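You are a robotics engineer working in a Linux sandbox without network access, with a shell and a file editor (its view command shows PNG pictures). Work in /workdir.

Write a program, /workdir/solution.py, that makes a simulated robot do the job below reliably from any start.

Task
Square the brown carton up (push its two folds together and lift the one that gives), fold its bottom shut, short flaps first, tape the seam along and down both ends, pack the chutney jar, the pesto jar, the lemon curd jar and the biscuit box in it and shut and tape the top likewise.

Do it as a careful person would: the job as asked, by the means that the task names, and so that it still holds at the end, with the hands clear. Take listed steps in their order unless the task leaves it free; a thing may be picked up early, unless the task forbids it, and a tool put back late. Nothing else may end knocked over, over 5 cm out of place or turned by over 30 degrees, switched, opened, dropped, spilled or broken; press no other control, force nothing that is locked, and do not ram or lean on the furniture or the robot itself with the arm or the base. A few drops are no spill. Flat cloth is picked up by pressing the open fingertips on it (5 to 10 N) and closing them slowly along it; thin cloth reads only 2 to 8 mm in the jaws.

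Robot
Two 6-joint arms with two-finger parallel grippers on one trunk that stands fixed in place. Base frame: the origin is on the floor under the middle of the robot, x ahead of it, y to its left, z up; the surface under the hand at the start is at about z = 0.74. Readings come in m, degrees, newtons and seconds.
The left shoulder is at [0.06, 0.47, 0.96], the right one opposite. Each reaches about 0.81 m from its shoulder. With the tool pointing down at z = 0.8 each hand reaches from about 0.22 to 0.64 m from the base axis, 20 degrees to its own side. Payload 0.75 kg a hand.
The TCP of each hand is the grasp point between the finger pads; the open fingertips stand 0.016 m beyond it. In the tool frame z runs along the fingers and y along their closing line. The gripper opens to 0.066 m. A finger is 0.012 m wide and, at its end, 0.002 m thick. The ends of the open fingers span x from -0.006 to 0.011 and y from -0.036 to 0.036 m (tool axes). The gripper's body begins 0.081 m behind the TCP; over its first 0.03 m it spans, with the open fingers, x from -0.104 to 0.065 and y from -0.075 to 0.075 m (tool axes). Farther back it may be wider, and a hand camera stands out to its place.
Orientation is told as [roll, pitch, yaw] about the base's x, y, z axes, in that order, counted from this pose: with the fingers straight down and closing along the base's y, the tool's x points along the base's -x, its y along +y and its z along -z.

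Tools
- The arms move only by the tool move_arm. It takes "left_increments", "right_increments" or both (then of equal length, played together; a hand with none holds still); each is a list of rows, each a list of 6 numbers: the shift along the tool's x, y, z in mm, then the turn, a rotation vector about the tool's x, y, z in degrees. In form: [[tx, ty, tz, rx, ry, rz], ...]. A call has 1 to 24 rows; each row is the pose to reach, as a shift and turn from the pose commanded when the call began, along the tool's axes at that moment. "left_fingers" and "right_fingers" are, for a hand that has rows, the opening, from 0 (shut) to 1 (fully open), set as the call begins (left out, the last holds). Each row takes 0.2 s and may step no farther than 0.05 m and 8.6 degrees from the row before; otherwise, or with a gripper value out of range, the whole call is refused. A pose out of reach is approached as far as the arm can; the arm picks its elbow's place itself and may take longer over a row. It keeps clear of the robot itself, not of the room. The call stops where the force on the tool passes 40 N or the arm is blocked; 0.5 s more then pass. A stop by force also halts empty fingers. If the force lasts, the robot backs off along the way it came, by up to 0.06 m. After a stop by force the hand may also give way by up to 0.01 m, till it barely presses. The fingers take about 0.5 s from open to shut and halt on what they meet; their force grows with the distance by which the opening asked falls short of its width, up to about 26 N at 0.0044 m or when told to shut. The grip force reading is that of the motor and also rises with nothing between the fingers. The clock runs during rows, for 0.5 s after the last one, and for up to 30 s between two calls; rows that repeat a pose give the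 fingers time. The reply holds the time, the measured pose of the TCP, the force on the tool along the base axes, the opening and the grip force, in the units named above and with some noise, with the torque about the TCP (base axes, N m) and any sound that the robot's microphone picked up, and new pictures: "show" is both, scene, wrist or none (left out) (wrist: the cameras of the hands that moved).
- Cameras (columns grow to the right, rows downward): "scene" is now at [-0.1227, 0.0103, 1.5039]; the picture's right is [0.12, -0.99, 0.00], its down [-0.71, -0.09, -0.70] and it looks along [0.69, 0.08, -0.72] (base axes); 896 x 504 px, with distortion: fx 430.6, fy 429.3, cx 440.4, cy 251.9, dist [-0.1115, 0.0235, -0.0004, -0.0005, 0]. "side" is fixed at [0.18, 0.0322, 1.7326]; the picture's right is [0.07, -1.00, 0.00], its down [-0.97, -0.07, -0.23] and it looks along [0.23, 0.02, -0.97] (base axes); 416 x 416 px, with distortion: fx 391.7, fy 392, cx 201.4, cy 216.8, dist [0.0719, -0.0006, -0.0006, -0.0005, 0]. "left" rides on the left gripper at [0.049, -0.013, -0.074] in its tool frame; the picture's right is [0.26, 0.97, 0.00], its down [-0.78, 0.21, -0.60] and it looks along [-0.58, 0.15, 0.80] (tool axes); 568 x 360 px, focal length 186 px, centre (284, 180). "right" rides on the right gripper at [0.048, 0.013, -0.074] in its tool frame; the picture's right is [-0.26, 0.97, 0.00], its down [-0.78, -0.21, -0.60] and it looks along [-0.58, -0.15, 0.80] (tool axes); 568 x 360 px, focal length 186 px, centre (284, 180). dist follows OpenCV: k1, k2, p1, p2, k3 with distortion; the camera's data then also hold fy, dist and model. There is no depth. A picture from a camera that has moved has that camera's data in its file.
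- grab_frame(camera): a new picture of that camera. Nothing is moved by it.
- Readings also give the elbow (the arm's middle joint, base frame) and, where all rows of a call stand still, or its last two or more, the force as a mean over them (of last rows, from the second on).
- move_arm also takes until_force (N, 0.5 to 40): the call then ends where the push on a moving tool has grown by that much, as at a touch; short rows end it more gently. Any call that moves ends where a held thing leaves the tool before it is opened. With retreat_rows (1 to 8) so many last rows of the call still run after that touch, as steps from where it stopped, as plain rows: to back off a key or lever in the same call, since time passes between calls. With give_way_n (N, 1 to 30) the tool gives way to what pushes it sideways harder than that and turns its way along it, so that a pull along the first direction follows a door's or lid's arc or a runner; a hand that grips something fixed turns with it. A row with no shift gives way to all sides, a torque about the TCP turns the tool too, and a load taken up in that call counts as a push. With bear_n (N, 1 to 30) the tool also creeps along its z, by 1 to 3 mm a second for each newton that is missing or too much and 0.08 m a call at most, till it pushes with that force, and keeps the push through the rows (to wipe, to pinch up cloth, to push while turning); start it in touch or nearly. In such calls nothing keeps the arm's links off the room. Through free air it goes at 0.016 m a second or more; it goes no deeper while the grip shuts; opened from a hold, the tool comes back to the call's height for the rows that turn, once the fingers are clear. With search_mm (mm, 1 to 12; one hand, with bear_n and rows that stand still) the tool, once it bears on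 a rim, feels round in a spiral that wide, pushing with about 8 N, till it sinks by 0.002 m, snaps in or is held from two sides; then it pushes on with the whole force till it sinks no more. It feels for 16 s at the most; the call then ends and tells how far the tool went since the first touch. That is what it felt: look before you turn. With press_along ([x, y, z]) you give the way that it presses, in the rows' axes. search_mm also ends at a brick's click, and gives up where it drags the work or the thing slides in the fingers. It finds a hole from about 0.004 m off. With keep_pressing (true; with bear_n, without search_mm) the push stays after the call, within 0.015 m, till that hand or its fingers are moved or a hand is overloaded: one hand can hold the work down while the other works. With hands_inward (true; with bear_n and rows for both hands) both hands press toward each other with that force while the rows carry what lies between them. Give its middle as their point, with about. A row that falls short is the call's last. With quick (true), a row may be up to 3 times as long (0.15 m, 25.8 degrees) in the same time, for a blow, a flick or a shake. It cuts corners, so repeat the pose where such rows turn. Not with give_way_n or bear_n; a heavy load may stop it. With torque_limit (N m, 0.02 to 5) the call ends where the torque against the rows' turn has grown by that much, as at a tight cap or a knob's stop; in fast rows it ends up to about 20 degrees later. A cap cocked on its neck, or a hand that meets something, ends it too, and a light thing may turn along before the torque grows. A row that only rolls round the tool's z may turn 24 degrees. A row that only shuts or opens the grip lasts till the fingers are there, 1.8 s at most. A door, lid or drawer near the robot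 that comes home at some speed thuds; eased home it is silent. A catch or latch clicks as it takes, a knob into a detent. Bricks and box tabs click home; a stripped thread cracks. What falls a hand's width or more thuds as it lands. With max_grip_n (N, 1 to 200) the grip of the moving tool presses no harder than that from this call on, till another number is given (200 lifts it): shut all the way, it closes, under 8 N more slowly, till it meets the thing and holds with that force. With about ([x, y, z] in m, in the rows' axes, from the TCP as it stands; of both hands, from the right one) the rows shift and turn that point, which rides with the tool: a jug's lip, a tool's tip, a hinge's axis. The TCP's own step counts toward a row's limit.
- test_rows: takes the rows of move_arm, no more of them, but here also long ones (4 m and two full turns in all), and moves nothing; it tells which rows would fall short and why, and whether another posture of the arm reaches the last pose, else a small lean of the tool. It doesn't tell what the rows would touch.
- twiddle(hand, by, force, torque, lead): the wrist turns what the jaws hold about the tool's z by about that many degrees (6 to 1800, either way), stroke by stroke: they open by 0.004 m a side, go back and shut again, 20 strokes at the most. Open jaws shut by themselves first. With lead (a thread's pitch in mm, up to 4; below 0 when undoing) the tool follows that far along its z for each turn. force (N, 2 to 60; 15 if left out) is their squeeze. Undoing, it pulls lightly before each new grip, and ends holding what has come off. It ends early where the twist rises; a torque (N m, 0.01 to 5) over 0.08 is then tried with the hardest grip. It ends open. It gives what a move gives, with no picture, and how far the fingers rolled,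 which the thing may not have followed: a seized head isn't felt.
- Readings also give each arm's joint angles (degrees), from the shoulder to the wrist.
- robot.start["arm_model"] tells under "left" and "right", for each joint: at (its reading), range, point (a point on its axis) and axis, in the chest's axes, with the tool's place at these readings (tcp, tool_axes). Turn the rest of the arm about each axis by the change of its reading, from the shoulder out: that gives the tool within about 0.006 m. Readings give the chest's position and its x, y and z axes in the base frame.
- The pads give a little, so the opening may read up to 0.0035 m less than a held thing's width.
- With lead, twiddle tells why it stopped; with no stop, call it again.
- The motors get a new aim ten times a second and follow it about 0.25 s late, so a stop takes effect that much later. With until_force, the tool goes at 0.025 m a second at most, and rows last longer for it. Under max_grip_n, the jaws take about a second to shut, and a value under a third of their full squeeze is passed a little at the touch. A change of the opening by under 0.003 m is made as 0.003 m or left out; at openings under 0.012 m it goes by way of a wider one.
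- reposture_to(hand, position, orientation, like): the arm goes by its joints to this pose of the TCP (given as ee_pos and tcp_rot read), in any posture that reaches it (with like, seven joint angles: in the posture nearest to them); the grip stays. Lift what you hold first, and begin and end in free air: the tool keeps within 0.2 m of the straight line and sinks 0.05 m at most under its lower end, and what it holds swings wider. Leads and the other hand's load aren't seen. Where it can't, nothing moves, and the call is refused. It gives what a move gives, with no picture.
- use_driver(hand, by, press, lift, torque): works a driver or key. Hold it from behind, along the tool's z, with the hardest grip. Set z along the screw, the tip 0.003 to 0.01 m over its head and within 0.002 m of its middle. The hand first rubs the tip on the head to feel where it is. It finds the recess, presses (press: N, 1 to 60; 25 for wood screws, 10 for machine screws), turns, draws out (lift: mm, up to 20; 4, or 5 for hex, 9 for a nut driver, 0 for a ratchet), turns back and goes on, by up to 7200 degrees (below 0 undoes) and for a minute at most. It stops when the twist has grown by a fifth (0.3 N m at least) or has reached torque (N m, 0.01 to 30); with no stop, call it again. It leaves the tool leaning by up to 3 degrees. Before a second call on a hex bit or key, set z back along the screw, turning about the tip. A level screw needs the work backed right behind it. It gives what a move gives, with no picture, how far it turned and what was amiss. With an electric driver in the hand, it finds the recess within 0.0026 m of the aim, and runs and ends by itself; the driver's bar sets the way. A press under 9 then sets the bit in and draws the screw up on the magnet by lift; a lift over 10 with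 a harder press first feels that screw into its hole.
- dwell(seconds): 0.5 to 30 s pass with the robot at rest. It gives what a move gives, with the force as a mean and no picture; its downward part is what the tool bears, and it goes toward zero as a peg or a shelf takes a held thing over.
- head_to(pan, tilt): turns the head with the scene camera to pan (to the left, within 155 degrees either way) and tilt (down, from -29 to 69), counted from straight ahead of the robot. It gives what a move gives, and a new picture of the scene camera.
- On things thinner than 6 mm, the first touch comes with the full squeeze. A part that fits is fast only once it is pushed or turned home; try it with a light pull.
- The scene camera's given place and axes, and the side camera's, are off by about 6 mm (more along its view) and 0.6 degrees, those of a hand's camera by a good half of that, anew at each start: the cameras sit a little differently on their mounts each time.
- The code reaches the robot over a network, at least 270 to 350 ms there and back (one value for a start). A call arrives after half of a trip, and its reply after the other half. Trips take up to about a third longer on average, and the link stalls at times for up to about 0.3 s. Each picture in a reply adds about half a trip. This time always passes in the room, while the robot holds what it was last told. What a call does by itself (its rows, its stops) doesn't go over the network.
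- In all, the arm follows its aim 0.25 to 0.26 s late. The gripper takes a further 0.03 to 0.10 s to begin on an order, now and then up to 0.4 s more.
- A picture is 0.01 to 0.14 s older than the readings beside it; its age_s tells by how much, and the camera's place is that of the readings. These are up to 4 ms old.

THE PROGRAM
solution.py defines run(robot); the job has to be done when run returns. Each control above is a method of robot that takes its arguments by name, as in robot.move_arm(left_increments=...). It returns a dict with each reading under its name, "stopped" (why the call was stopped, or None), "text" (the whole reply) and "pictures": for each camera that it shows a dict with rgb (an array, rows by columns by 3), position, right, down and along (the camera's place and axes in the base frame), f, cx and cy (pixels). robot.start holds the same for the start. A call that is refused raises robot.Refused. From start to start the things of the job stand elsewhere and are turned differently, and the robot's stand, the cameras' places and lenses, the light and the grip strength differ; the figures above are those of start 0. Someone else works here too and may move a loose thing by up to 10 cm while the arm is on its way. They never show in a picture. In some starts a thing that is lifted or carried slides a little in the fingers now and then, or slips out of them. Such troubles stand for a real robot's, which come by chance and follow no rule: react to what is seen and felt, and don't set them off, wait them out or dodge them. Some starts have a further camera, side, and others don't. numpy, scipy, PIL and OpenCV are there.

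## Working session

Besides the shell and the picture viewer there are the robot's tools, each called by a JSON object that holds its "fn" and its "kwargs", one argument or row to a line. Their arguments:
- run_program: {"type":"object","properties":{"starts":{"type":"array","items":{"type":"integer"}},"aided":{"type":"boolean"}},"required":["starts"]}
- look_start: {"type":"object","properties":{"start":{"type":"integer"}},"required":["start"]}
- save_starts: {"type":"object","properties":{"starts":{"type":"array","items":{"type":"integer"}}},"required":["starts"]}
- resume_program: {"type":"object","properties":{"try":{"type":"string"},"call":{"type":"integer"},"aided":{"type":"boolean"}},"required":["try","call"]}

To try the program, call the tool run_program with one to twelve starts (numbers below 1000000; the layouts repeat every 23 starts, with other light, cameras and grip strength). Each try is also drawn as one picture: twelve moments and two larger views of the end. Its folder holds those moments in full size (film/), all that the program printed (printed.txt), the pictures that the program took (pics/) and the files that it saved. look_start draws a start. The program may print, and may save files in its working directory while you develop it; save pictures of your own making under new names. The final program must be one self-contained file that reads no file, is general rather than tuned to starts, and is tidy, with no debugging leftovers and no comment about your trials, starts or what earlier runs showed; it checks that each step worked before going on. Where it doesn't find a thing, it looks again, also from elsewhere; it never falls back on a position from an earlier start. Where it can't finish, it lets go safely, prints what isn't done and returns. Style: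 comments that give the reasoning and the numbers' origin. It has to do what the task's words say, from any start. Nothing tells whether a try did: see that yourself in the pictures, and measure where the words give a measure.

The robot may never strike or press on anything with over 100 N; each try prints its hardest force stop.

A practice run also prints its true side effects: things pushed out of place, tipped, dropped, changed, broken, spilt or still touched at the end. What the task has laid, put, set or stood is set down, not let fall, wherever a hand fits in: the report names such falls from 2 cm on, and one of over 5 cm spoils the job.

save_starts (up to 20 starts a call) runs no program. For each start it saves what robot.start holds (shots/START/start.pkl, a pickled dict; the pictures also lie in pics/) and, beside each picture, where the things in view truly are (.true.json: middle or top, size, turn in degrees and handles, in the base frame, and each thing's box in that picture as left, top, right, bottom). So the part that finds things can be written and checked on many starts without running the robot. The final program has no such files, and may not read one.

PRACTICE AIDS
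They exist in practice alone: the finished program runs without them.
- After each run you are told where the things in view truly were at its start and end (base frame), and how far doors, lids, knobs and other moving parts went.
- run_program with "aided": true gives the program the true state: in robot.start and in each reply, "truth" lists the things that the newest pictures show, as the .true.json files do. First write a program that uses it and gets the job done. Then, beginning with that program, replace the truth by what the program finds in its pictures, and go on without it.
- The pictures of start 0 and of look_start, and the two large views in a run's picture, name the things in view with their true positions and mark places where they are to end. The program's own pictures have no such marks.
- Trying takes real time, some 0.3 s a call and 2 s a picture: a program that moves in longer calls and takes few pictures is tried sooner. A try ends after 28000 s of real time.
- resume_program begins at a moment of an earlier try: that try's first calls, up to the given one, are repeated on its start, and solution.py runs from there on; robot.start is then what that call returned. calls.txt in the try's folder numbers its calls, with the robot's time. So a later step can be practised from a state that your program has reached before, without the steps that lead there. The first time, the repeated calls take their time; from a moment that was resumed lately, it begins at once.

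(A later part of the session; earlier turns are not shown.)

```bash
cd /workdir && cat src/g_turn.py src/h_pack.py src/z_run.py dev/x.py
```

```text
# ----------------------------------------------------------------------------
# Turning the carton upright and opening its top for the hand.
# ----------------------------------------------------------------------------
def turn_over(job):
    """Squeeze the long walls and turn the carton half round between the hands.

    The right hand's open fingertips stand square on their wall and grip it; the left one's shut, slanting tips
    slide on theirs and are only the pivot.
    """
    body = job.body
    left, right = body.arms
    level, lifted = TABLE + 0.103, TABLE + 0.172  # by its centre of gravity; high enough for its corners to swing
    landed = TABLE + FLAP + HEIGHT + BOARD - (level - TABLE)

    def hands(place, yaw, roll, height, gap=0.0):
        # The right hand begins and ends rolled by 45 degrees, and its wrist is raised a little, or it would
        # meet the table.  The left one leans far enough to clear the carton, but keeps its camera above the jars.
        a, s = heading(yaw), heading(yaw + 90)
        middle, half = flat(place) + Z * height, WIDTH / 2 + BOARD + gap
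        back = turn(s, -45 - roll) @ a
        return {right: tips_at(middle + s * half, tool_axes(-s - back * back[2] * 0.17, back)),
                left: tips_at(middle - s * half, leaning(s, np.interp(height, (level, lifted), (44, 58))))}

    def squeeze(yaw, force):
        return {left: heading(yaw + 90) * force, right: heading(yaw + 90) * -force}

    if job.carton.lower.min() > 45:
        return
    for _ in range(3):
        start = job.locate(TAPED).centre, bearing(job.carton.along) % 360
        body.travel(hands(*start, 0, 0.97, 0.05), fingers={left: 0, right: 1})
        body.place(hands(*start, 0, level, 0.02))
        if np.linalg.norm(job.locate(TAPED).centre - start[0]) < 0.006:
            break
        body.move(hands(*start, 0, 0.97, 0.05))
    body.move(hands(*start, 0, level), step=0.006)
    body.move({}, push=squeeze(start[1], 7), rest=2)
    job.aloft = body.arms
    body.move(hands(*start, 0, level + 0.028), step=0.01)
    end = job.free_place(0.08, 0.38, -0.07, 0.02), 170
    body.move(hands(*end, 0, lifted), push=squeeze(end[1], 7), step=0.01, swing=4)
    for roll in (45, 90, 135, 180):
        body.move(hands(*end, roll, lifted), step=0.01)
    body.move(hands(*end, 180, landed + 0.02), step=0.01, swing=4)
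    body.move(hands(*end, 180, landed), step=0.006)
    job.aloft = ()
    body.move(hands(*end, 180, landed + 0.002, 0.02), push=squeeze(end[1], 0), step=0.008)
    body.move(hands(*end, 180, 0.97, 0.05))
    body.travel({left: PARKED, right: PARKED})
    job.locate(STANDING, guess=standing(end[0], heading(end[1]), shut=True))


def spread_flaps(job):
    """Carry the carton by its long flaps to where it is packed, and bend all four flaps out by 55 degrees.

    They come back to about 27, which lets the hand in.  Opposite flaps are bent together, or the carton would rise.
    """
    body = job.body
    left, right = body.arms

    def long_hold(arm, carton, angle=None):
        side, tilt, offset = (LEFT, 10, 0.025) if arm is left else (RIGHT, -15, -0.01)
        return nip(carton, side, carton.upper[side] if angle is None else angle, carton.along, tilt, offset)

    def short_hold(arm, carton, angle=None):
        side, back, tilt, offset = (NEAR, -carton.side, 10, 0) if arm is left else (FAR, carton.side, 19, 0.01)
        return nip(carton, side, carton.upper[side] if angle is None else angle, back, tilt, offset)

    def bend(hold, stages):
        body.move({arm: [hold(arm, *stage) for stage in stages] for arm in body.arms}, step=0.01, swing=4)

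    carton = take_flaps(job, {arm: functools.partial(long_hold, arm) for arm in (right, left)})
    goal = standing(job.free_place(0.06, 0.34, -0.055, 0.015), ALONG, shut=True)
    raised = changes(height=0.008)
    job.aloft = body.arms
    bend(long_hold, [(carton.changed(raised), -10), (goal.changed(raised), -15), (goal, -35), (goal, -56), (goal, -28)])
    job.aloft = ()
    leave_flaps(body, left, right)
    body.move({arm: arm.shifted(Z * 0.03) for arm in body.arms})
    body.travel({left: PARKED})
    job.locate(STANDING, guess=goal.but(upper=(0, 0, -26, -26)))
    carton = take_flaps(job, {arm: functools.partial(short_hold, arm) for arm in (right, left)})
    bend(short_hold, [(carton, angle) for angle in (-15, -30, -42, -54, -40, -28)])
    leave_flaps(body, left, right)
    body.travel({left: PARKED, right: PARKED})
    if job.locate(STANDING, guess=carton.but(upper=-26)).upper.max() > -15:
        raise Failed("the top flaps do not stay spread")


# ----------------------------------------------------------------------------
# Packing, by the left hand.
# ----------------------------------------------------------------------------
# Places in the carton: along and across from its middle, then the hand's heading from the seam's, its tilt and
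# its roll.  Found by a search for the widest gap (9 mm) between things, fingers, gripper and boards.
JAR_SLOTS = (-0.059, -0.015, -37, 12, -7), (-0.021, 0.034, -95, 21, -1), (0.059, 0.033, -93, 15, 9)
BISCUIT_SLOT = 0.022, -0.033, 1, -1, -9
DEPTH = 0.018  # of the fingertips below a thing's top


class Thing:
    """A jar, or with `way` for its long direction the biscuit box; `top` is the middle of its top."""

    def __init__(self, top, way=None):
        self.top, self.way = top, way
        self.jar = way is None
        self.width, self.height = JAR if self.jar else BISCUITS

    def near(self, other, within):
        return self.jar == other.jar and np.linalg.norm(self.top - other.top) < within

    def posts(self):
        ends = [self.top] if self.jar else np.linspace(self.top - self.way * 0.025, self.top + self.way * 0.025, 3)
        return posts(ends, 0.027, self.top[2])


def things_in(job, view, around, half):
    """The things near `around` that are not in the carton."""
    found = [*map(Thing, find_jars(view, around, half)), *(Thing(*box) for box in find_biscuits(view, around, half))]
    return [thing for thing in found if (abs((thing.top - job.carton.centre) @ job.carton.axes)[:2] > (0.11, 0.085)).any()]


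def sight_things(job):
    """The things still to pack, nearest to the left shoulder first.

    A thing counts once two pictures agree on its place; a pattern on the table shifts between them.
    """
    left, middle = job.body.left, job.tray.mean(0)
    things, seen, packed = [], [], sum(thing.jar for thing in job.packed)
    for swing, back in ((0, 0.14), (25, 0.1), (0, 0.2), (-25, 0.1), (0, 0.05), (25, 0.18)):
        out = turn(Z, swing) @ unit(flat(middle - left.shoulder))
        job.body.travel({left: tips_at(flat(middle) - out * back + Z * 1.0, leaning(out, 10))}, fingers={left: 1})
        found = things_in(job, job.eyes.look("left"), middle, 0.27)
        for thing in found:
            if any(thing.near(other, 0.007) for other in seen):
                things = [other for other in things if not thing.near(other, 0.04)] + [thing]
        seen += found
        if len(things) + len(job.packed) >= 4 and sum(thing.jar for thing in things) + packed == 3:
            break
    return sorted(things, key=lambda thing: np.linalg.norm(thing.top - left.shoulder))


def holding(top, out, tilt):
    return tips_at(top - Z * DEPTH, leaning(out, tilt))


def elbow_room(job, pose, others):
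    obstacles = np.vstack([posts([], 0, 0), *(other.posts() for other in others)])
    return min(0.012, *(leeway(job.body.left, (pose[0] + Z * up, pose[1]), obstacles, job.carton) for up in (0, 0.03)))


def thing_grasp(job, thing, tilt, others):
    """How good the best way to take a thing is, and the hand's heading and tilt for it: as near to `tilt` as may be."""
    out = bearing(thing.top - job.body.left.shoulder)
    yaws = range(-60, 61, 10) if thing.jar else [wrap(bearing(thing.way) - out, 180)]
    return max((elbow_room(job, holding(thing.top, heading(out + yaw), lean), others)
                - 0.0004 * abs(lean - tilt) - 0.00003 * abs(yaw - 10), out + yaw, lean)
               for yaw in yaws for lean in range(tilt - 6, 58, 3))


def take_thing(job, thing, tilt, others):
    """Look again from ever closer, and grip.  Returns the hand's heading and tilt."""
    body, left = job.body, job.body.left
    _, yaw, lean = thing_grasp(job, thing, tilt, others)
    for stand_off in (0.09, 0.05):
        point, axes = holding(thing.top, heading(yaw), lean)
        over = point + unit(Z - axes[:, 2]) * stand_off, axes
        body.travel({left: over}, fingers={left: 1})
        body.settle(left)
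        seen = [other for other in things_in(job, job.eyes.look("left"), thing.top, 0.08) if thing.near(other, 0.025)]
        if not seen:
            raise Failed("a thing is no longer where it was")
        thing.top, thing.way = seen[0].top, seen[0].way
        if not thing.jar:
            yaw += wrap(bearing(thing.way) - yaw, 180)
    body.move({left: holding(thing.top, heading(yaw), lean)}, step=0.012)
    body.grip({left: 0}, max_grip_n=200 if thing.jar else 12)  # a hard grip would dent the biscuit box
    job.carried = thing, left.goal
    check_hold(left, thing)
    return yaw, lean


def check_hold(arm, thing):
    if abs(arm.gap + 0.0015 - thing.width) > 0.004:
        raise Failed("the left hand has no proper hold of what it is to pack")


def stand(job):
    """Let go of the thing that the left hand has stood on the tray."""
    body, left = job.body, job.body.left
    body.grip({left: 1}, max_grip_n=200)
    job.carried = None
    body.move({left: left.shifted(unit(Z - left.goal[1][:, 2]) * 0.06)})


def put_back(job):
    """Bring the carried thing back to where it was taken, if it is still in the hand."""
    body, left = job.body, job.body.left
    thing, (point, axes) = job.carried
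    if left.gap > thing.width / 2:
        if np.linalg.norm(left.goal[0] - point) > 0.02:
            body.move({left: [(flat(left.goal[0]) + Z * 1.0, left.goal[1]), (flat(point) + Z * 1.0, axes)]}, step=0.015)
            body.place({left: (point + Z * 0.03, axes)}, step=0.015)
            body.feel({left: -Z}, 0.04, lag=0.003)
    stand(job)


def bring_nearer(job, thing, yaw, lean, tilt, others):
    """A far thing is only reached with a slanting hand: stand it on the tray's emptied part to take it anew."""
    body, left = job.body, job.body.left
    obstacles = np.vstack([posts([], 0, 0), *(other.posts() for other in others)])

    def merit(top):
        return min(thing_grasp(job, Thing(top, thing.way), tilt, others)[0], distance(top[None] - Z, obstacles) - 0.035,
                   elbow_room(job, holding(top, heading(yaw), lean), others))

    top = max(flat(midline(job.tray, 0.12, 9)) + Z * thing.top[2], key=merit)
    body.move({left: [left.shifted(Z * 0.02), holding(top + Z * 0.02, heading(yaw), lean)]}, step=0.02)
    body.move({left: holding(top, heading(yaw), lean)}, step=0.008)
    stand(job)
    thing.top = top


def put_in(job, thing, slot):
    """Carry the held thing over the spread flaps and set it down in its place."""
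    body, left = job.body, job.body.left
    along, across, yaw, tilt, roll = slot

    def hand(up):
        carton = squared(job.carton)
        lean = carton.axes @ turn(Z, yaw) @ turn(X, roll)
        floor = TABLE + 2 * BOARD + 0.001 + thing.width / 2 * abs(np.sin(np.radians(roll)))
        foot = flat(carton.centre) + carton.axes @ vec(along, across, floor + up)
        return tips_at(foot + lean @ Z * (thing.height - DEPTH), lean @ leaning(-X, tilt))

    middle = flat(job.carton.centre)
    near = unit(flat(left.shoulder - middle))
    body.move({left: [left.shifted(Z * 0.04), left.shifted(Z * 0.1 + unit(flat(left.shoulder - left.tips)) * 0.03)]}, step=0.015)
    check_hold(left, thing)
    body.move({left: [(middle + near * 0.22 + Z * 1.0, left.goal[1]), (middle + near * 0.08 + Z * 1.0, hand(0)[1])]}, step=0.02)
    middle = flat(job.locate(STANDING).centre)
    body.move({left: (middle * 0.3 + flat(hand(0)[0]) * 0.7 + Z * 0.95, hand(0)[1])}, step=0.015)
    body.place({left: hand(0.085)}, step=0.012)
    check_hold(left, thing)
    body.move({left: hand(0.012)}, step=0.01)
    body.feel({left: -Z}, 0.024, lag=0.003)
    body.grip({left: min(1, (thing.width + 0.009) / 0.066)}, max_grip_n=200)
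    job.packed.append(thing)
    job.carried = None
    body.move({left: [left.shifted(Z * 0.02 - left.goal[1][:, 2] * 0.02), ((middle + flat(hand(0)[0])) / 2 + Z * 0.94, hand(0)[1]),
                      (middle + near * 0.08 + Z * 0.97, hand(0)[1])]}, step=0.012)
    body.move({left: (middle + near * 0.18 + Z * 1.02, hand(0)[1])})


def pack_next(job):
    things = sight_things(job)
    if not things:
        raise Failed("not all things to pack are to be seen")
    thing, *others = things
    slot = JAR_SLOTS[sum(other.jar for other in job.packed)] if thing.jar else BISCUIT_SLOT
    yaw, lean = take_thing(job, thing, slot[3], others)
    if lean > slot[3] + 6:
        bring_nearer(job, thing, yaw, lean, slot[3], others)
        take_thing(job, thing, slot[3], others)
    put_in(job, thing, slot)


def pack(job):
    while len(job.packed) < 4:
        pack_next(job)
    job.body.travel({job.body.left: PARKED})


# ----------------------------------------------------------------------------
# The job.
# ----------------------------------------------------------------------------
def let_go(job):
    """Set down whatever is held, and bring the hands clear."""
    body = job.body
    left, right = body.arms
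    if job.aloft:
        arms, job.aloft = job.aloft, ()
        body.feel(dict.fromkeys(arms, -Z), 0.12, lag=0.005)
    if job.carried:
        put_back(job)
    gun = job.gun_home and holds_gun(right)
    if gun:
        body.move({right: [right.shifted(Z * 0.08), right.shifted(Z * 0.1 + job.carton.side * 0.15)]},
                  push={right: 0 * Z}, step=0.012)
    else:
        right.nose, right.load = Z * TIP, (0.0, Z)
    free = [left] if gun else body.arms
    body.move({}, fingers={arm: 0.5 if holds_card(arm) else min(arm.gap / 0.066, 1) for arm in free},
              push=dict.fromkeys(free, 0 * Z), rest=3)
    low = [arm for arm in free if arm.tips[2] < 1.0]
    if low:
        body.move({arm: [backed(arm.goal, 0.03), (flat(backed(arm.goal, 0.05)[0]) + Z * 1.02, arm.goal[1])] for arm in low},
                  step=0.015)
    for arm in free:
        body.travel({arm: PARKED})
    if gun:
        return_gun(job)


def look_again(job, stage):
    """Find out what a mishap has made of the carton."""
    carton = job.carton
    if stage is square_up:
        upright = standing(carton.centre, unit(flat(carton.along)))
        job.relocate(*((lying(*flat_frame(carton), corner), LYING) for corner in (2, 28)),
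                     *((upright.but(corner=corner), STANDING) for corner in (30, 60, 85)))
    elif stage is turn_over:
        job.relocate((carton, TAPED), (standing(carton.centre, carton.along, shut=True), STANDING))
    elif stage is not get_ready:
        sprung = np.minimum(carton.upper, 50), (50, 50, 0, 0), (80, 80, 40, 0), (80, 80, 45, 45), 90, -22
        job.relocate(*((carton.but(upper=upper), STANDING) for upper in (carton.upper, *sprung)))


STAGES = ((get_ready, "finding the things"), (square_up, "squaring the carton up"),
          (seal, "shutting and taping the bottom"), (turn_over, "turning the carton upright"),
          (spread_flaps, "spreading the top flaps"), (pack, "packing"), (seal, "shutting and taping the top"))
TRIES = 4


def see_through(job, stage, name):
    """Do a stage, beginning it anew after a mishap.  Tells whether it is done."""
    mishaps = Failed, job.body.robot.Refused
    for attempt in range(TRIES):
        try:
            if attempt:
                look_again(job, stage)
            stage(job)
            return True
        except mishaps as mishap:
            print(f"While {name}: {mishap}.")
        for _ in range(TRIES):
            with contextlib.suppress(*mishaps):
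                let_go(job)
                break
    return False


def run(robot):
    job = Job(robot)
    for index, (stage, name) in enumerate(STAGES):
        if not see_through(job, stage, name):
            print("Not done: " + ", ".join(name for _, name in STAGES[index:]) + ".")
            return
    print("The carton is packed, shut and taped.")
WATCH=()
def marked(name):
    f=globals()[name]
    def g(job,*a):
        job.mark(name+"'"*sum(t.rstrip("'")==name for t in job.hist)); return f(job,*a)
    g.__name__=name; globals()[name]=g; return f,g
_m=dict(marked(n) for n in 'get_ready square_up lift_tube fold_flaps fold_short_flaps fold_left_flap take_gun lay_tape check_tape turn_over spread_flaps pack let_go'.split())
STAGES=tuple((_m.get(s,s),n) for s,n in STAGES)
def print(*a):
    e=sys.exc_info()[1]
    log('**',JOB.body.n,*a,*(['%s:%d'%(f.name,f.lineno) for f in traceback.extract_tb(e.__traceback__)[1:] if f.name!='g'] if e else [])); builtins.print(*a)
def run(robot,resume=None):
    """resume=(run, mark, index of the stage, steps to finish that stage with)"""
    global JOB; JOB=job=Job(robot); first=0
    try:
        if resume:
            job.restore(*resume[:2]); first=resume[2]
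            if len(resume)>3:
                try:
                    for s in resume[3]: s(job)
                    first+=1
                except Failed as e: print(e); let_go(job); look_again(job,STAGES[first][0])
        for stage,name in STAGES[first:LAST]:
            if not see_through(job,stage,name): print('NOT DONE',name); break
        else: print('ALL DONE')
    except Exception as e: print('CRASH',repr(e))
    job.mark('end'); job.peek('end')
    if QUIET: job.body.call('head_to',pan=150,tilt=-25)
LAST=None; QUIET=True
```

```bash
cd /workdir && cat src/b_vision.py
```

```text
# ----------------------------------------------------------------------------
# The carton: a parallelogram of four walls with a flap at either end of each.
# ----------------------------------------------------------------------------
TABLE = 0.74
LENGTH, WIDTH, HEIGHT, FLAP, BOARD = 0.2, 0.15, 0.101, 0.074, 0.0035
NEAR, FAR, RIGHT, LEFT = range(4)  # the sides of the standing carton, as the robot sees them
SLOT = 0.003  # a flap is this much shorter than its wall at either end


class Carton:
    """`axes` are the long walls' direction, the one across them and the tube's axis.

    `corner` is the angle between the walls, 90 being square.  `upper` and `lower` hold the flaps'
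    angles, by side: 0 in line with the wall, 90 shut.
    """

    def __init__(self, centre, axes, corner=90.0, upper=0.0, lower=0.0):
        self.centre, self.axes, self.corner = centre, axes, corner
        self.upper, self.lower = np.ones(4) * upper, np.ones(4) * lower
        self.along, self.side, self.up = axes.T

    def changed(self, by):
        """by: as changes() gives it.  A change of the corner leaves the left wall where it is."""
        axes, corner = spin(by[3:6]) @ self.axes, self.corner + by[6]
        centre = self.centre + by[:3] + axes @ (heading(corner) - heading(self.corner)) * WIDTH / 2
        return Carton(centre, axes, corner, self.upper + by[7:11], self.lower + by[11:])

    def but(self, **parts):
        return Carton(**{name: getattr(self, name) for name in ("centre", "axes", "corner", "upper", "lower")} | parts)

    def carried(self, start, end):
        """The carton after the hand that holds it has gone from the pose `start` to the pose `end`."""
        change = end[1] @ start[1].T
        return self.but(centre=end[0] + change @ (self.centre - start[0]), axes=change @ self.axes)

    @property
    def mouth(self):
        """The middle between the upper short flaps' creases."""
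        return self.centre + self.up * (HEIGHT / 2 - BOARD)

    @property
    def lid(self):
        """The middle of the shut upper flaps' outer face."""
        return self.centre + self.up * (HEIGHT + BOARD) / 2

    def wall(self, side):
        """Middle of the board, outward direction and half the length of a wall."""
        short = self.axes @ heading(self.corner)
        offset, outward, half = ((self.along * LENGTH / 2, np.cross(short, self.up), WIDTH / 2) if side < RIGHT
                                 else (short * WIDTH / 2, self.side, LENGTH / 2))
        sign = -1 if side % 2 else 1
        return self.centre + (offset + outward * BOARD / 2) * sign, outward * sign, half

    def crease(self, side, end=1):
        """Middle of a flap's crease and the direction out of the box.  Short flaps fold one board lower."""
        middle, outward, _ = self.wall(side)
        return middle + self.up * end * (HEIGHT / 2 - BOARD * (side < RIGHT)), outward

    def boards(self):
        """Middles, axes (length, height, thickness) and half sizes of the twelve boards."""
        middles, axes, halves = [], [], []
        for side in range(4):
            middle, outward, half = self.wall(side)
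            length = np.cross(self.up, outward)
            middles.append(middle)
            axes.append([length, self.up, outward])
            halves.append([half, HEIGHT / 2 - BOARD * (side < RIGHT), BOARD / 2])
            for end, angle in ((1, self.upper[side]), (-1, self.lower[side])):
                s, c = np.sin(np.radians(angle)), np.cos(np.radians(angle))
                flap = self.up * end * c - outward * s
                middles.append(middle + self.up * end * halves[side * 3][1] + flap * (FLAP / 2 + 0.001))
                axes.append([length, flap, outward * c + self.up * end * s])
                halves.append([half - SLOT, FLAP / 2, BOARD / 2])
        return np.array(middles), np.array(axes), np.array(halves)


def lying(origin, across, corner=2.0):
    """The carton on its left wall, whose middle is over `origin`; at 2 degrees it is flat, as it comes."""
    axes = np.column_stack([across, Z, np.cross(across, Z)])
    return Carton(flat(origin) + Z * (TABLE + BOARD) + axes @ heading(corner) * WIDTH / 2, axes, corner)


def standing(place, along, shut=False):
    """The square carton on the edges of its lower flaps, or on its shut bottom."""
    height = TABLE + HEIGHT / 2 + (BOARD / 2 if shut else FLAP + 0.001)
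    return Carton(flat(place) + Z * height, np.column_stack([along, np.cross(Z, along), Z]), lower=90.0 * shut)


def changes(shift=0.0, height=0.0, tilt=0.0, yaw=0.0, corner=0.0, upper=0.0, lower=0.0):
    """A carton's 15 freedoms (m and degrees), as a change or as how far each is in doubt."""
    return np.r_[np.ones(2) * shift, height, tilt, tilt, yaw, corner, np.ones(4) * upper, np.ones(4) * lower]


def board_points(boards, which, local):
    middles, axes, halves = boards
    return middles[which] + np.einsum("nij,ni->nj", axes[which], local * halves[which])


def first_hit(boards, eye, rays):
    """In lengths of each ray, where it first meets a board; infinite if nowhere."""
    middles, axes, halves = boards
    start = np.einsum("bij,bj->bi", axes, eye - middles)
    slope = np.einsum("bij,nj->nbi", axes, rays) + 1e-12
    ends = (-halves - start) / slope, (halves - start) / slope
    enter, leave = np.minimum(*ends).max(2), np.maximum(*ends).min(2)
    return np.where((enter < leave) & (enter > 0), enter, np.inf).min(1)


# ----------------------------------------------------------------------------
# Pictures.
# ----------------------------------------------------------------------------
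class View:
    """One picture, with its camera's pose: `axes` has the picture's right, down and along as columns."""

    def __init__(self, picture, camera, arm=None):
        self.camera, self.arm, self.joints = camera, arm, arm and arm.told_joints
        rgb = cv2.GaussianBlur(np.asarray(picture["rgb"], np.float32), (0, 0), 0.7)
        # Table and walls are nearly white: scaled to a grey of 180, they take out cast and exposure.
        pale = rgb[(rgb[..., 2] > 100) & (rgb[..., 0] < 1.45 * rgb[..., 2])]
        self.rgb = rgb * 180 / (np.median(pale, 0) if len(pale) > 3000 else np.float32((185, 172, 152)))
        self.focus = vec(picture["f"], picture.get("fy", picture["f"]))
        self.middle = vec(picture["cx"], picture["cy"]) - 0.5
        self.lens = vec(*picture.get("dist", [0] * 5))
        axes = np.column_stack([picture["right"], picture["down"], picture["along"]])
        self.told = self.pose = vec(*picture["position"]), Rotation.from_matrix(axes).as_matrix()

    def corrected(self, errors):
        """The camera's pose, given the shift and turn of its mount and then its arm's joint offsets."""
        eye, axes = self.arm.corrected(self.told, self.joints, errors[6:]) if self.arm else self.told
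        return eye + axes @ errors[:3], axes @ spin(errors[3:6])

    def project(self, points, pose=None):
        eye, axes = pose or self.pose
        local = (np.atleast_2d(points) - eye) @ axes
        x, y = np.clip(local[:, :2] / np.maximum(local[:, 2:], 1e-3), -2, 2).T
        k1, k2, p1, p2, k3 = self.lens
        r = x * x + y * y
        radial = 1 + r * (k1 + r * (k2 + r * k3))
        return np.column_stack([x * radial + 2 * p1 * x * y + p2 * (r + 2 * x * x),
                                y * radial + 2 * p2 * x * y + p1 * (r + 2 * y * y)]) * self.focus + self.middle

    def rays(self, pixels):
        plain = (np.reshape(pixels, (-1, 1, 2)) - self.middle) / self.focus
        plain = cv2.undistortPoints(plain, np.eye(3), self.lens).reshape(-1, 2)
        return np.column_stack([plain, np.ones(len(plain))]) @ self.pose[1].T

    def at_height(self, pixels, z):
        eye, rays = self.pose[0], self.rays(pixels)
        return eye + rays * (z - eye[2]) / rays[:, 2:]

    def sample(self, image, pixels):
        """Values of `image` at an array of pixels; not a number outside the picture."""
        maps = np.asarray(pixels, np.float32)
        return cv2.remap(image, maps[..., 0], maps[..., 1], cv2.INTER_LINEAR, borderValue=(np.nan,) * 3)

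    def strip(self, start, along, across, length):
        """Logarithms of the colours on a flat strip 140 mm wide, at 1 mm a pixel."""
        rows, columns = np.mgrid[0:round(length * 1000), -70:71][..., None] / 1000
        points = start + rows * along + columns * across
        return np.log(np.nan_to_num(self.sample(self.rgb, self.project(points.reshape(-1, 3)).reshape(len(rows), -1, 2))) + 6)

    def outline(self, boards):
        """Points of the boards' edges that lie against the background, and the outward way in the picture."""
        middles, axes, halves = boards
        which, local, tangent, outward = [], [], [], []
        for board in range(len(middles)):
            for run, across in ((0, 1), (1, 0)):
                count = int(halves[board, run] / 0.003)
                for sign in (1, -1):
                    points = np.zeros((count, 3))
                    points[:, run], points[:, across] = (np.arange(count) + 0.5) / count * 2 - 1, sign
                    which += [board] * count
                    local.append(points)
                    tangent += [axes[board, run]] * count
                    outward += [axes[board, across] * sign] * count
        which, local, tangent, outward = np.array(which), np.vstack(local), np.array(tangent), np.array(outward)
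        eye = self.pose[0]
        away = np.cross(tangent, board_points(boards, which, local) - eye)
        away *= (np.sign((away * outward).sum(1)) / np.linalg.norm(away, axis=1))[:, None]
        local[:, 2] = np.sign((away * axes[which, 2]).sum(1))  # of a board's two faces, the one that shows outermost
        points = board_points(boards, which, local)
        pixels = self.project(points)
        run = self.project(points + tangent * 0.001) - pixels
        normals = run[:, ::-1] * (1, -1) / (np.linalg.norm(run, axis=1, keepdims=True) + 1e-9)
        normals *= np.sign(((self.project(points + away * 0.001) - pixels) * normals).sum(1))[:, None]
        depth = (points - eye) @ self.pose[1][:, 2]
        keep = (depth > 0.03) & (pixels > 3).all(1) & (pixels < np.array(self.rgb.shape[1::-1]) - 4).all(1)
        for beyond in (0.5, 2.5, 5):
            rays = points + away * (depth * beyond / self.focus[0])[:, None] - eye
            keep[keep] = np.isinf(first_hit(boards, eye, rays[keep]))
        return which[keep], local[keep], pixels[keep], normals[keep]

    def edges(self, pixels, normals, reach):
        """How far along its normal each point is from a step from brown to paler, how clear that is, and
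        whether something black is at the point.

        The step is sought in the blue channel, in which card and table differ most.  It needs brown on
        its inner side, which leaves out the black robot.
        """
        if not len(pixels):
            return np.zeros(0), np.zeros(0), np.zeros(0, bool)
        steps = np.arange(-reach - 6, reach + 7)
        lines = pixels[:, None] + normals[:, None] * steps[:, None]
        aside = normals[:, None, ::-1] * (1, -1)
        red, _, blue = np.moveaxis(sum(self.sample(self.rgb, lines + aside * k) for k in (-1, 0, 1)) / 3, 2, 0)
        tint = np.log((red + 6) / (blue + 6))

        def shifted(values, by):
            return values[:, 6 + by:values.shape[1] - 6 + by]

        rise = shifted(blue, 1) - shifted(blue, -1)
        brown = np.fmax.reduce([shifted(tint, k) for k in (-2, -3, -4, -6)])
        paler = np.clip((brown - shifted(tint, 3) - 0.12) / 0.15, 0, 1) * (brown > 0.25)
        clear = np.nan_to_num(np.clip(rise / (shifted(blue, 2) + 10) / 0.25, 0, 1) * paler)
        rise = np.nan_to_num(rise)
        peak = (rise >= np.roll(rise, 1, 1)) & (rise > np.roll(rise, -1, 1))
        peak[:, [0, -1]] = False
        best = np.argmax(clear * peak * np.exp(-(steps[6:-6] / reach) ** 2), 1)
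        rows = np.arange(len(best))
        before, here, after = (rise[rows, np.clip(best + k, 0, 2 * reach)] for k in (-1, 0, 1))
        fine = np.clip((before - after) / (2 * (before - 2 * here + after) - 1e-6), -0.5, 0.5)
        black = (red < 75) & (tint < 0.25)
        return best - reach + fine, (clear * peak)[rows, best], black[:, reach + 2:reach + 11].any(1)

    def brown(self):
        """1 where the picture has the colour of card, -1 where not, 0 where the black robot may hide it."""
        red, green, blue = np.moveaxis(np.log(self.rgb + 6), 2, 0)
        tint = red - blue
        card = (tint > 0.27) & (tint < 0.9) & (red - green > 0.28 * tint) & (red - green < 0.6 * tint)
        return np.where(card, 1, np.where(self.rgb.max(2) < 75, 0, -1)).astype(np.float32)

    def silhouette(self, boards):
        mask = np.zeros(self.rgb.shape[:2], np.uint8)
        corners = np.array(list(itertools.product((-1, 1), repeat=3)))
        for board in range(len(boards[0])):
            pixels = self.project(board_points(boards, np.full(8, board), corners))
            cv2.fillConvexPoly(mask, cv2.convexHull(np.round(pixels).astype(np.int32)), 1)
        return mask

    def search(self, carton, span, swing):
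        """The carton, moved by up to `span` pixels and `swing` degrees, where it covers the most brown."""
        brown, found = np.pad(self.brown(), span, constant_values=-1), []
        for yaw in np.arange(-swing, swing + 1, 5):
            guess = carton.changed(changes(yaw=yaw))
            for reach in (span, 8):  # the second round takes out what perspective has changed
                mask = self.silhouette(guess.boards())
                x, y, w, h = cv2.boundingRect(mask)
                window = brown[y + span - reach:y + span + reach + h, x + span - reach:x + span + reach + w]
                cover = cv2.matchTemplate(window, mask[y:y + h, x:x + w].astype(np.float32), cv2.TM_CCORR)
                _, score, _, best = cv2.minMaxLoc(cover)
                there = self.at_height(self.project(guess.centre) + best - reach, guess.centre[2])[0]
                guess = guess.changed(changes(shift=(there - guess.centre)[:2]))
            found.append((score, guess))
        return max(found, key=lambda entry: entry[0])[1]


class Eyes:
    """The cameras, with what is known of their errors."""

    # Doubt in a mount (m, degrees; twice as much along the view) and in the joints' readings, as the robot's
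    # description gives it, and what calibration leaves over in a single picture.
    SCENE_DOUBT = vec(0.006, 0.006, 0.01, 0.6, 0.6, 0.6, 0, 0, 0, 0, 0, 0)
    HAND_DOUBT = vec(0.003, 0.003, 0.006, 0.35, 0.35, 0.35, 1.0, 0.5, 0.5, 2.5, 1.5, 2.5)
    SLACK = np.repeat((0.001, 0.2, 0), (3, 3, 6))

    def __init__(self, body):
        self.body = body
        self.errors = {camera: np.zeros(12) for camera in ("scene", "left", "right")}

    def look(self, camera="scene"):
        picture = self.body.call("grab_frame", camera=camera)["pictures"][camera]
        view = View(picture, camera, getattr(self.body, camera, None))
        view.pose = view.corrected(self.errors[camera])
        return view

    def fit(self, carton, doubt, views, reaches=(14, 10, 7, 5, 4, 3), learn=False):
        """Bring the carton's outline onto the edges in the pictures; with `learn`, the cameras' errors too.

        Returns the carton and, for each picture, the share of its unhidden outline that lies on an edge.
        """
        cameras = list(self.errors)
        scale = np.concatenate([doubt, self.SCENE_DOUBT * learn, *[self.HAND_DOUBT * learn] * 2,
                                *(self.SLACK * (1 if view.arm else 0.3) for view in views)])
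        state = np.zeros(len(scale))  # in units of the doubt, so that its own weight is 1
        for reach in reaches:
            now = state * scale
            boards = carton.changed(now[:15]).boards()
            nudged = {i: carton.changed(now[:15] + np.eye(15)[i] * doubt * 0.01).boards() for i in np.flatnonzero(doubt)}
            slopes, misses, weights, shares = [], [], [], []
            for index, view in enumerate(views):
                own, slack = 15 + 12 * cameras.index(view.camera), 51 + 12 * index
                errors = self.errors[view.camera] + now[own:own + 12] + now[slack:slack + 12]
                view.pose = view.corrected(errors)
                which, local, pixels, normals = view.outline(boards)
                points = board_points(boards, which, local)
                slope = np.zeros((len(points), len(scale)))
                for i, other in nudged.items():
                    slope[:, i] = ((view.project(board_points(other, which, local)) - pixels) * normals).sum(1) * 100
                for first, i in itertools.product((own, slack), range(12)):
                    if scale[first + i]:
                        pose = view.corrected(errors + np.eye(12)[i] * scale[first + i] * 0.01)
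                        slope[:, first + i] = ((view.project(points, pose) - pixels) * normals).sum(1) * 100
                miss, clear, hidden = view.edges(pixels, normals, reach)
                slopes.append(slope), misses.append(miss), weights.append(clear)
                shares.append(((clear > 0.3) & (abs(miss) < 1.5)).sum() / ((clear > 0.3) | ~hidden).sum().clip(30))
            slope, miss, clear = map(np.concatenate, (slopes, misses, weights))
            step = np.zeros(len(scale))
            for noise in reach / vec(1, 2, 4, 6):  # edges that disagree with the rest count less and less
                weighted = slope.T * clear / (noise ** 2 + (miss - slope @ step) ** 2) / 4
                step = np.linalg.solve(weighted @ slope + np.eye(len(scale)), weighted @ miss - state)
            state += step
        for index, camera in enumerate(cameras):
            self.errors[camera] = self.errors[camera] + (state * scale)[15 + 12 * index:27 + 12 * index]
        return carton.changed((state * scale)[:15]), np.array(shares)
```

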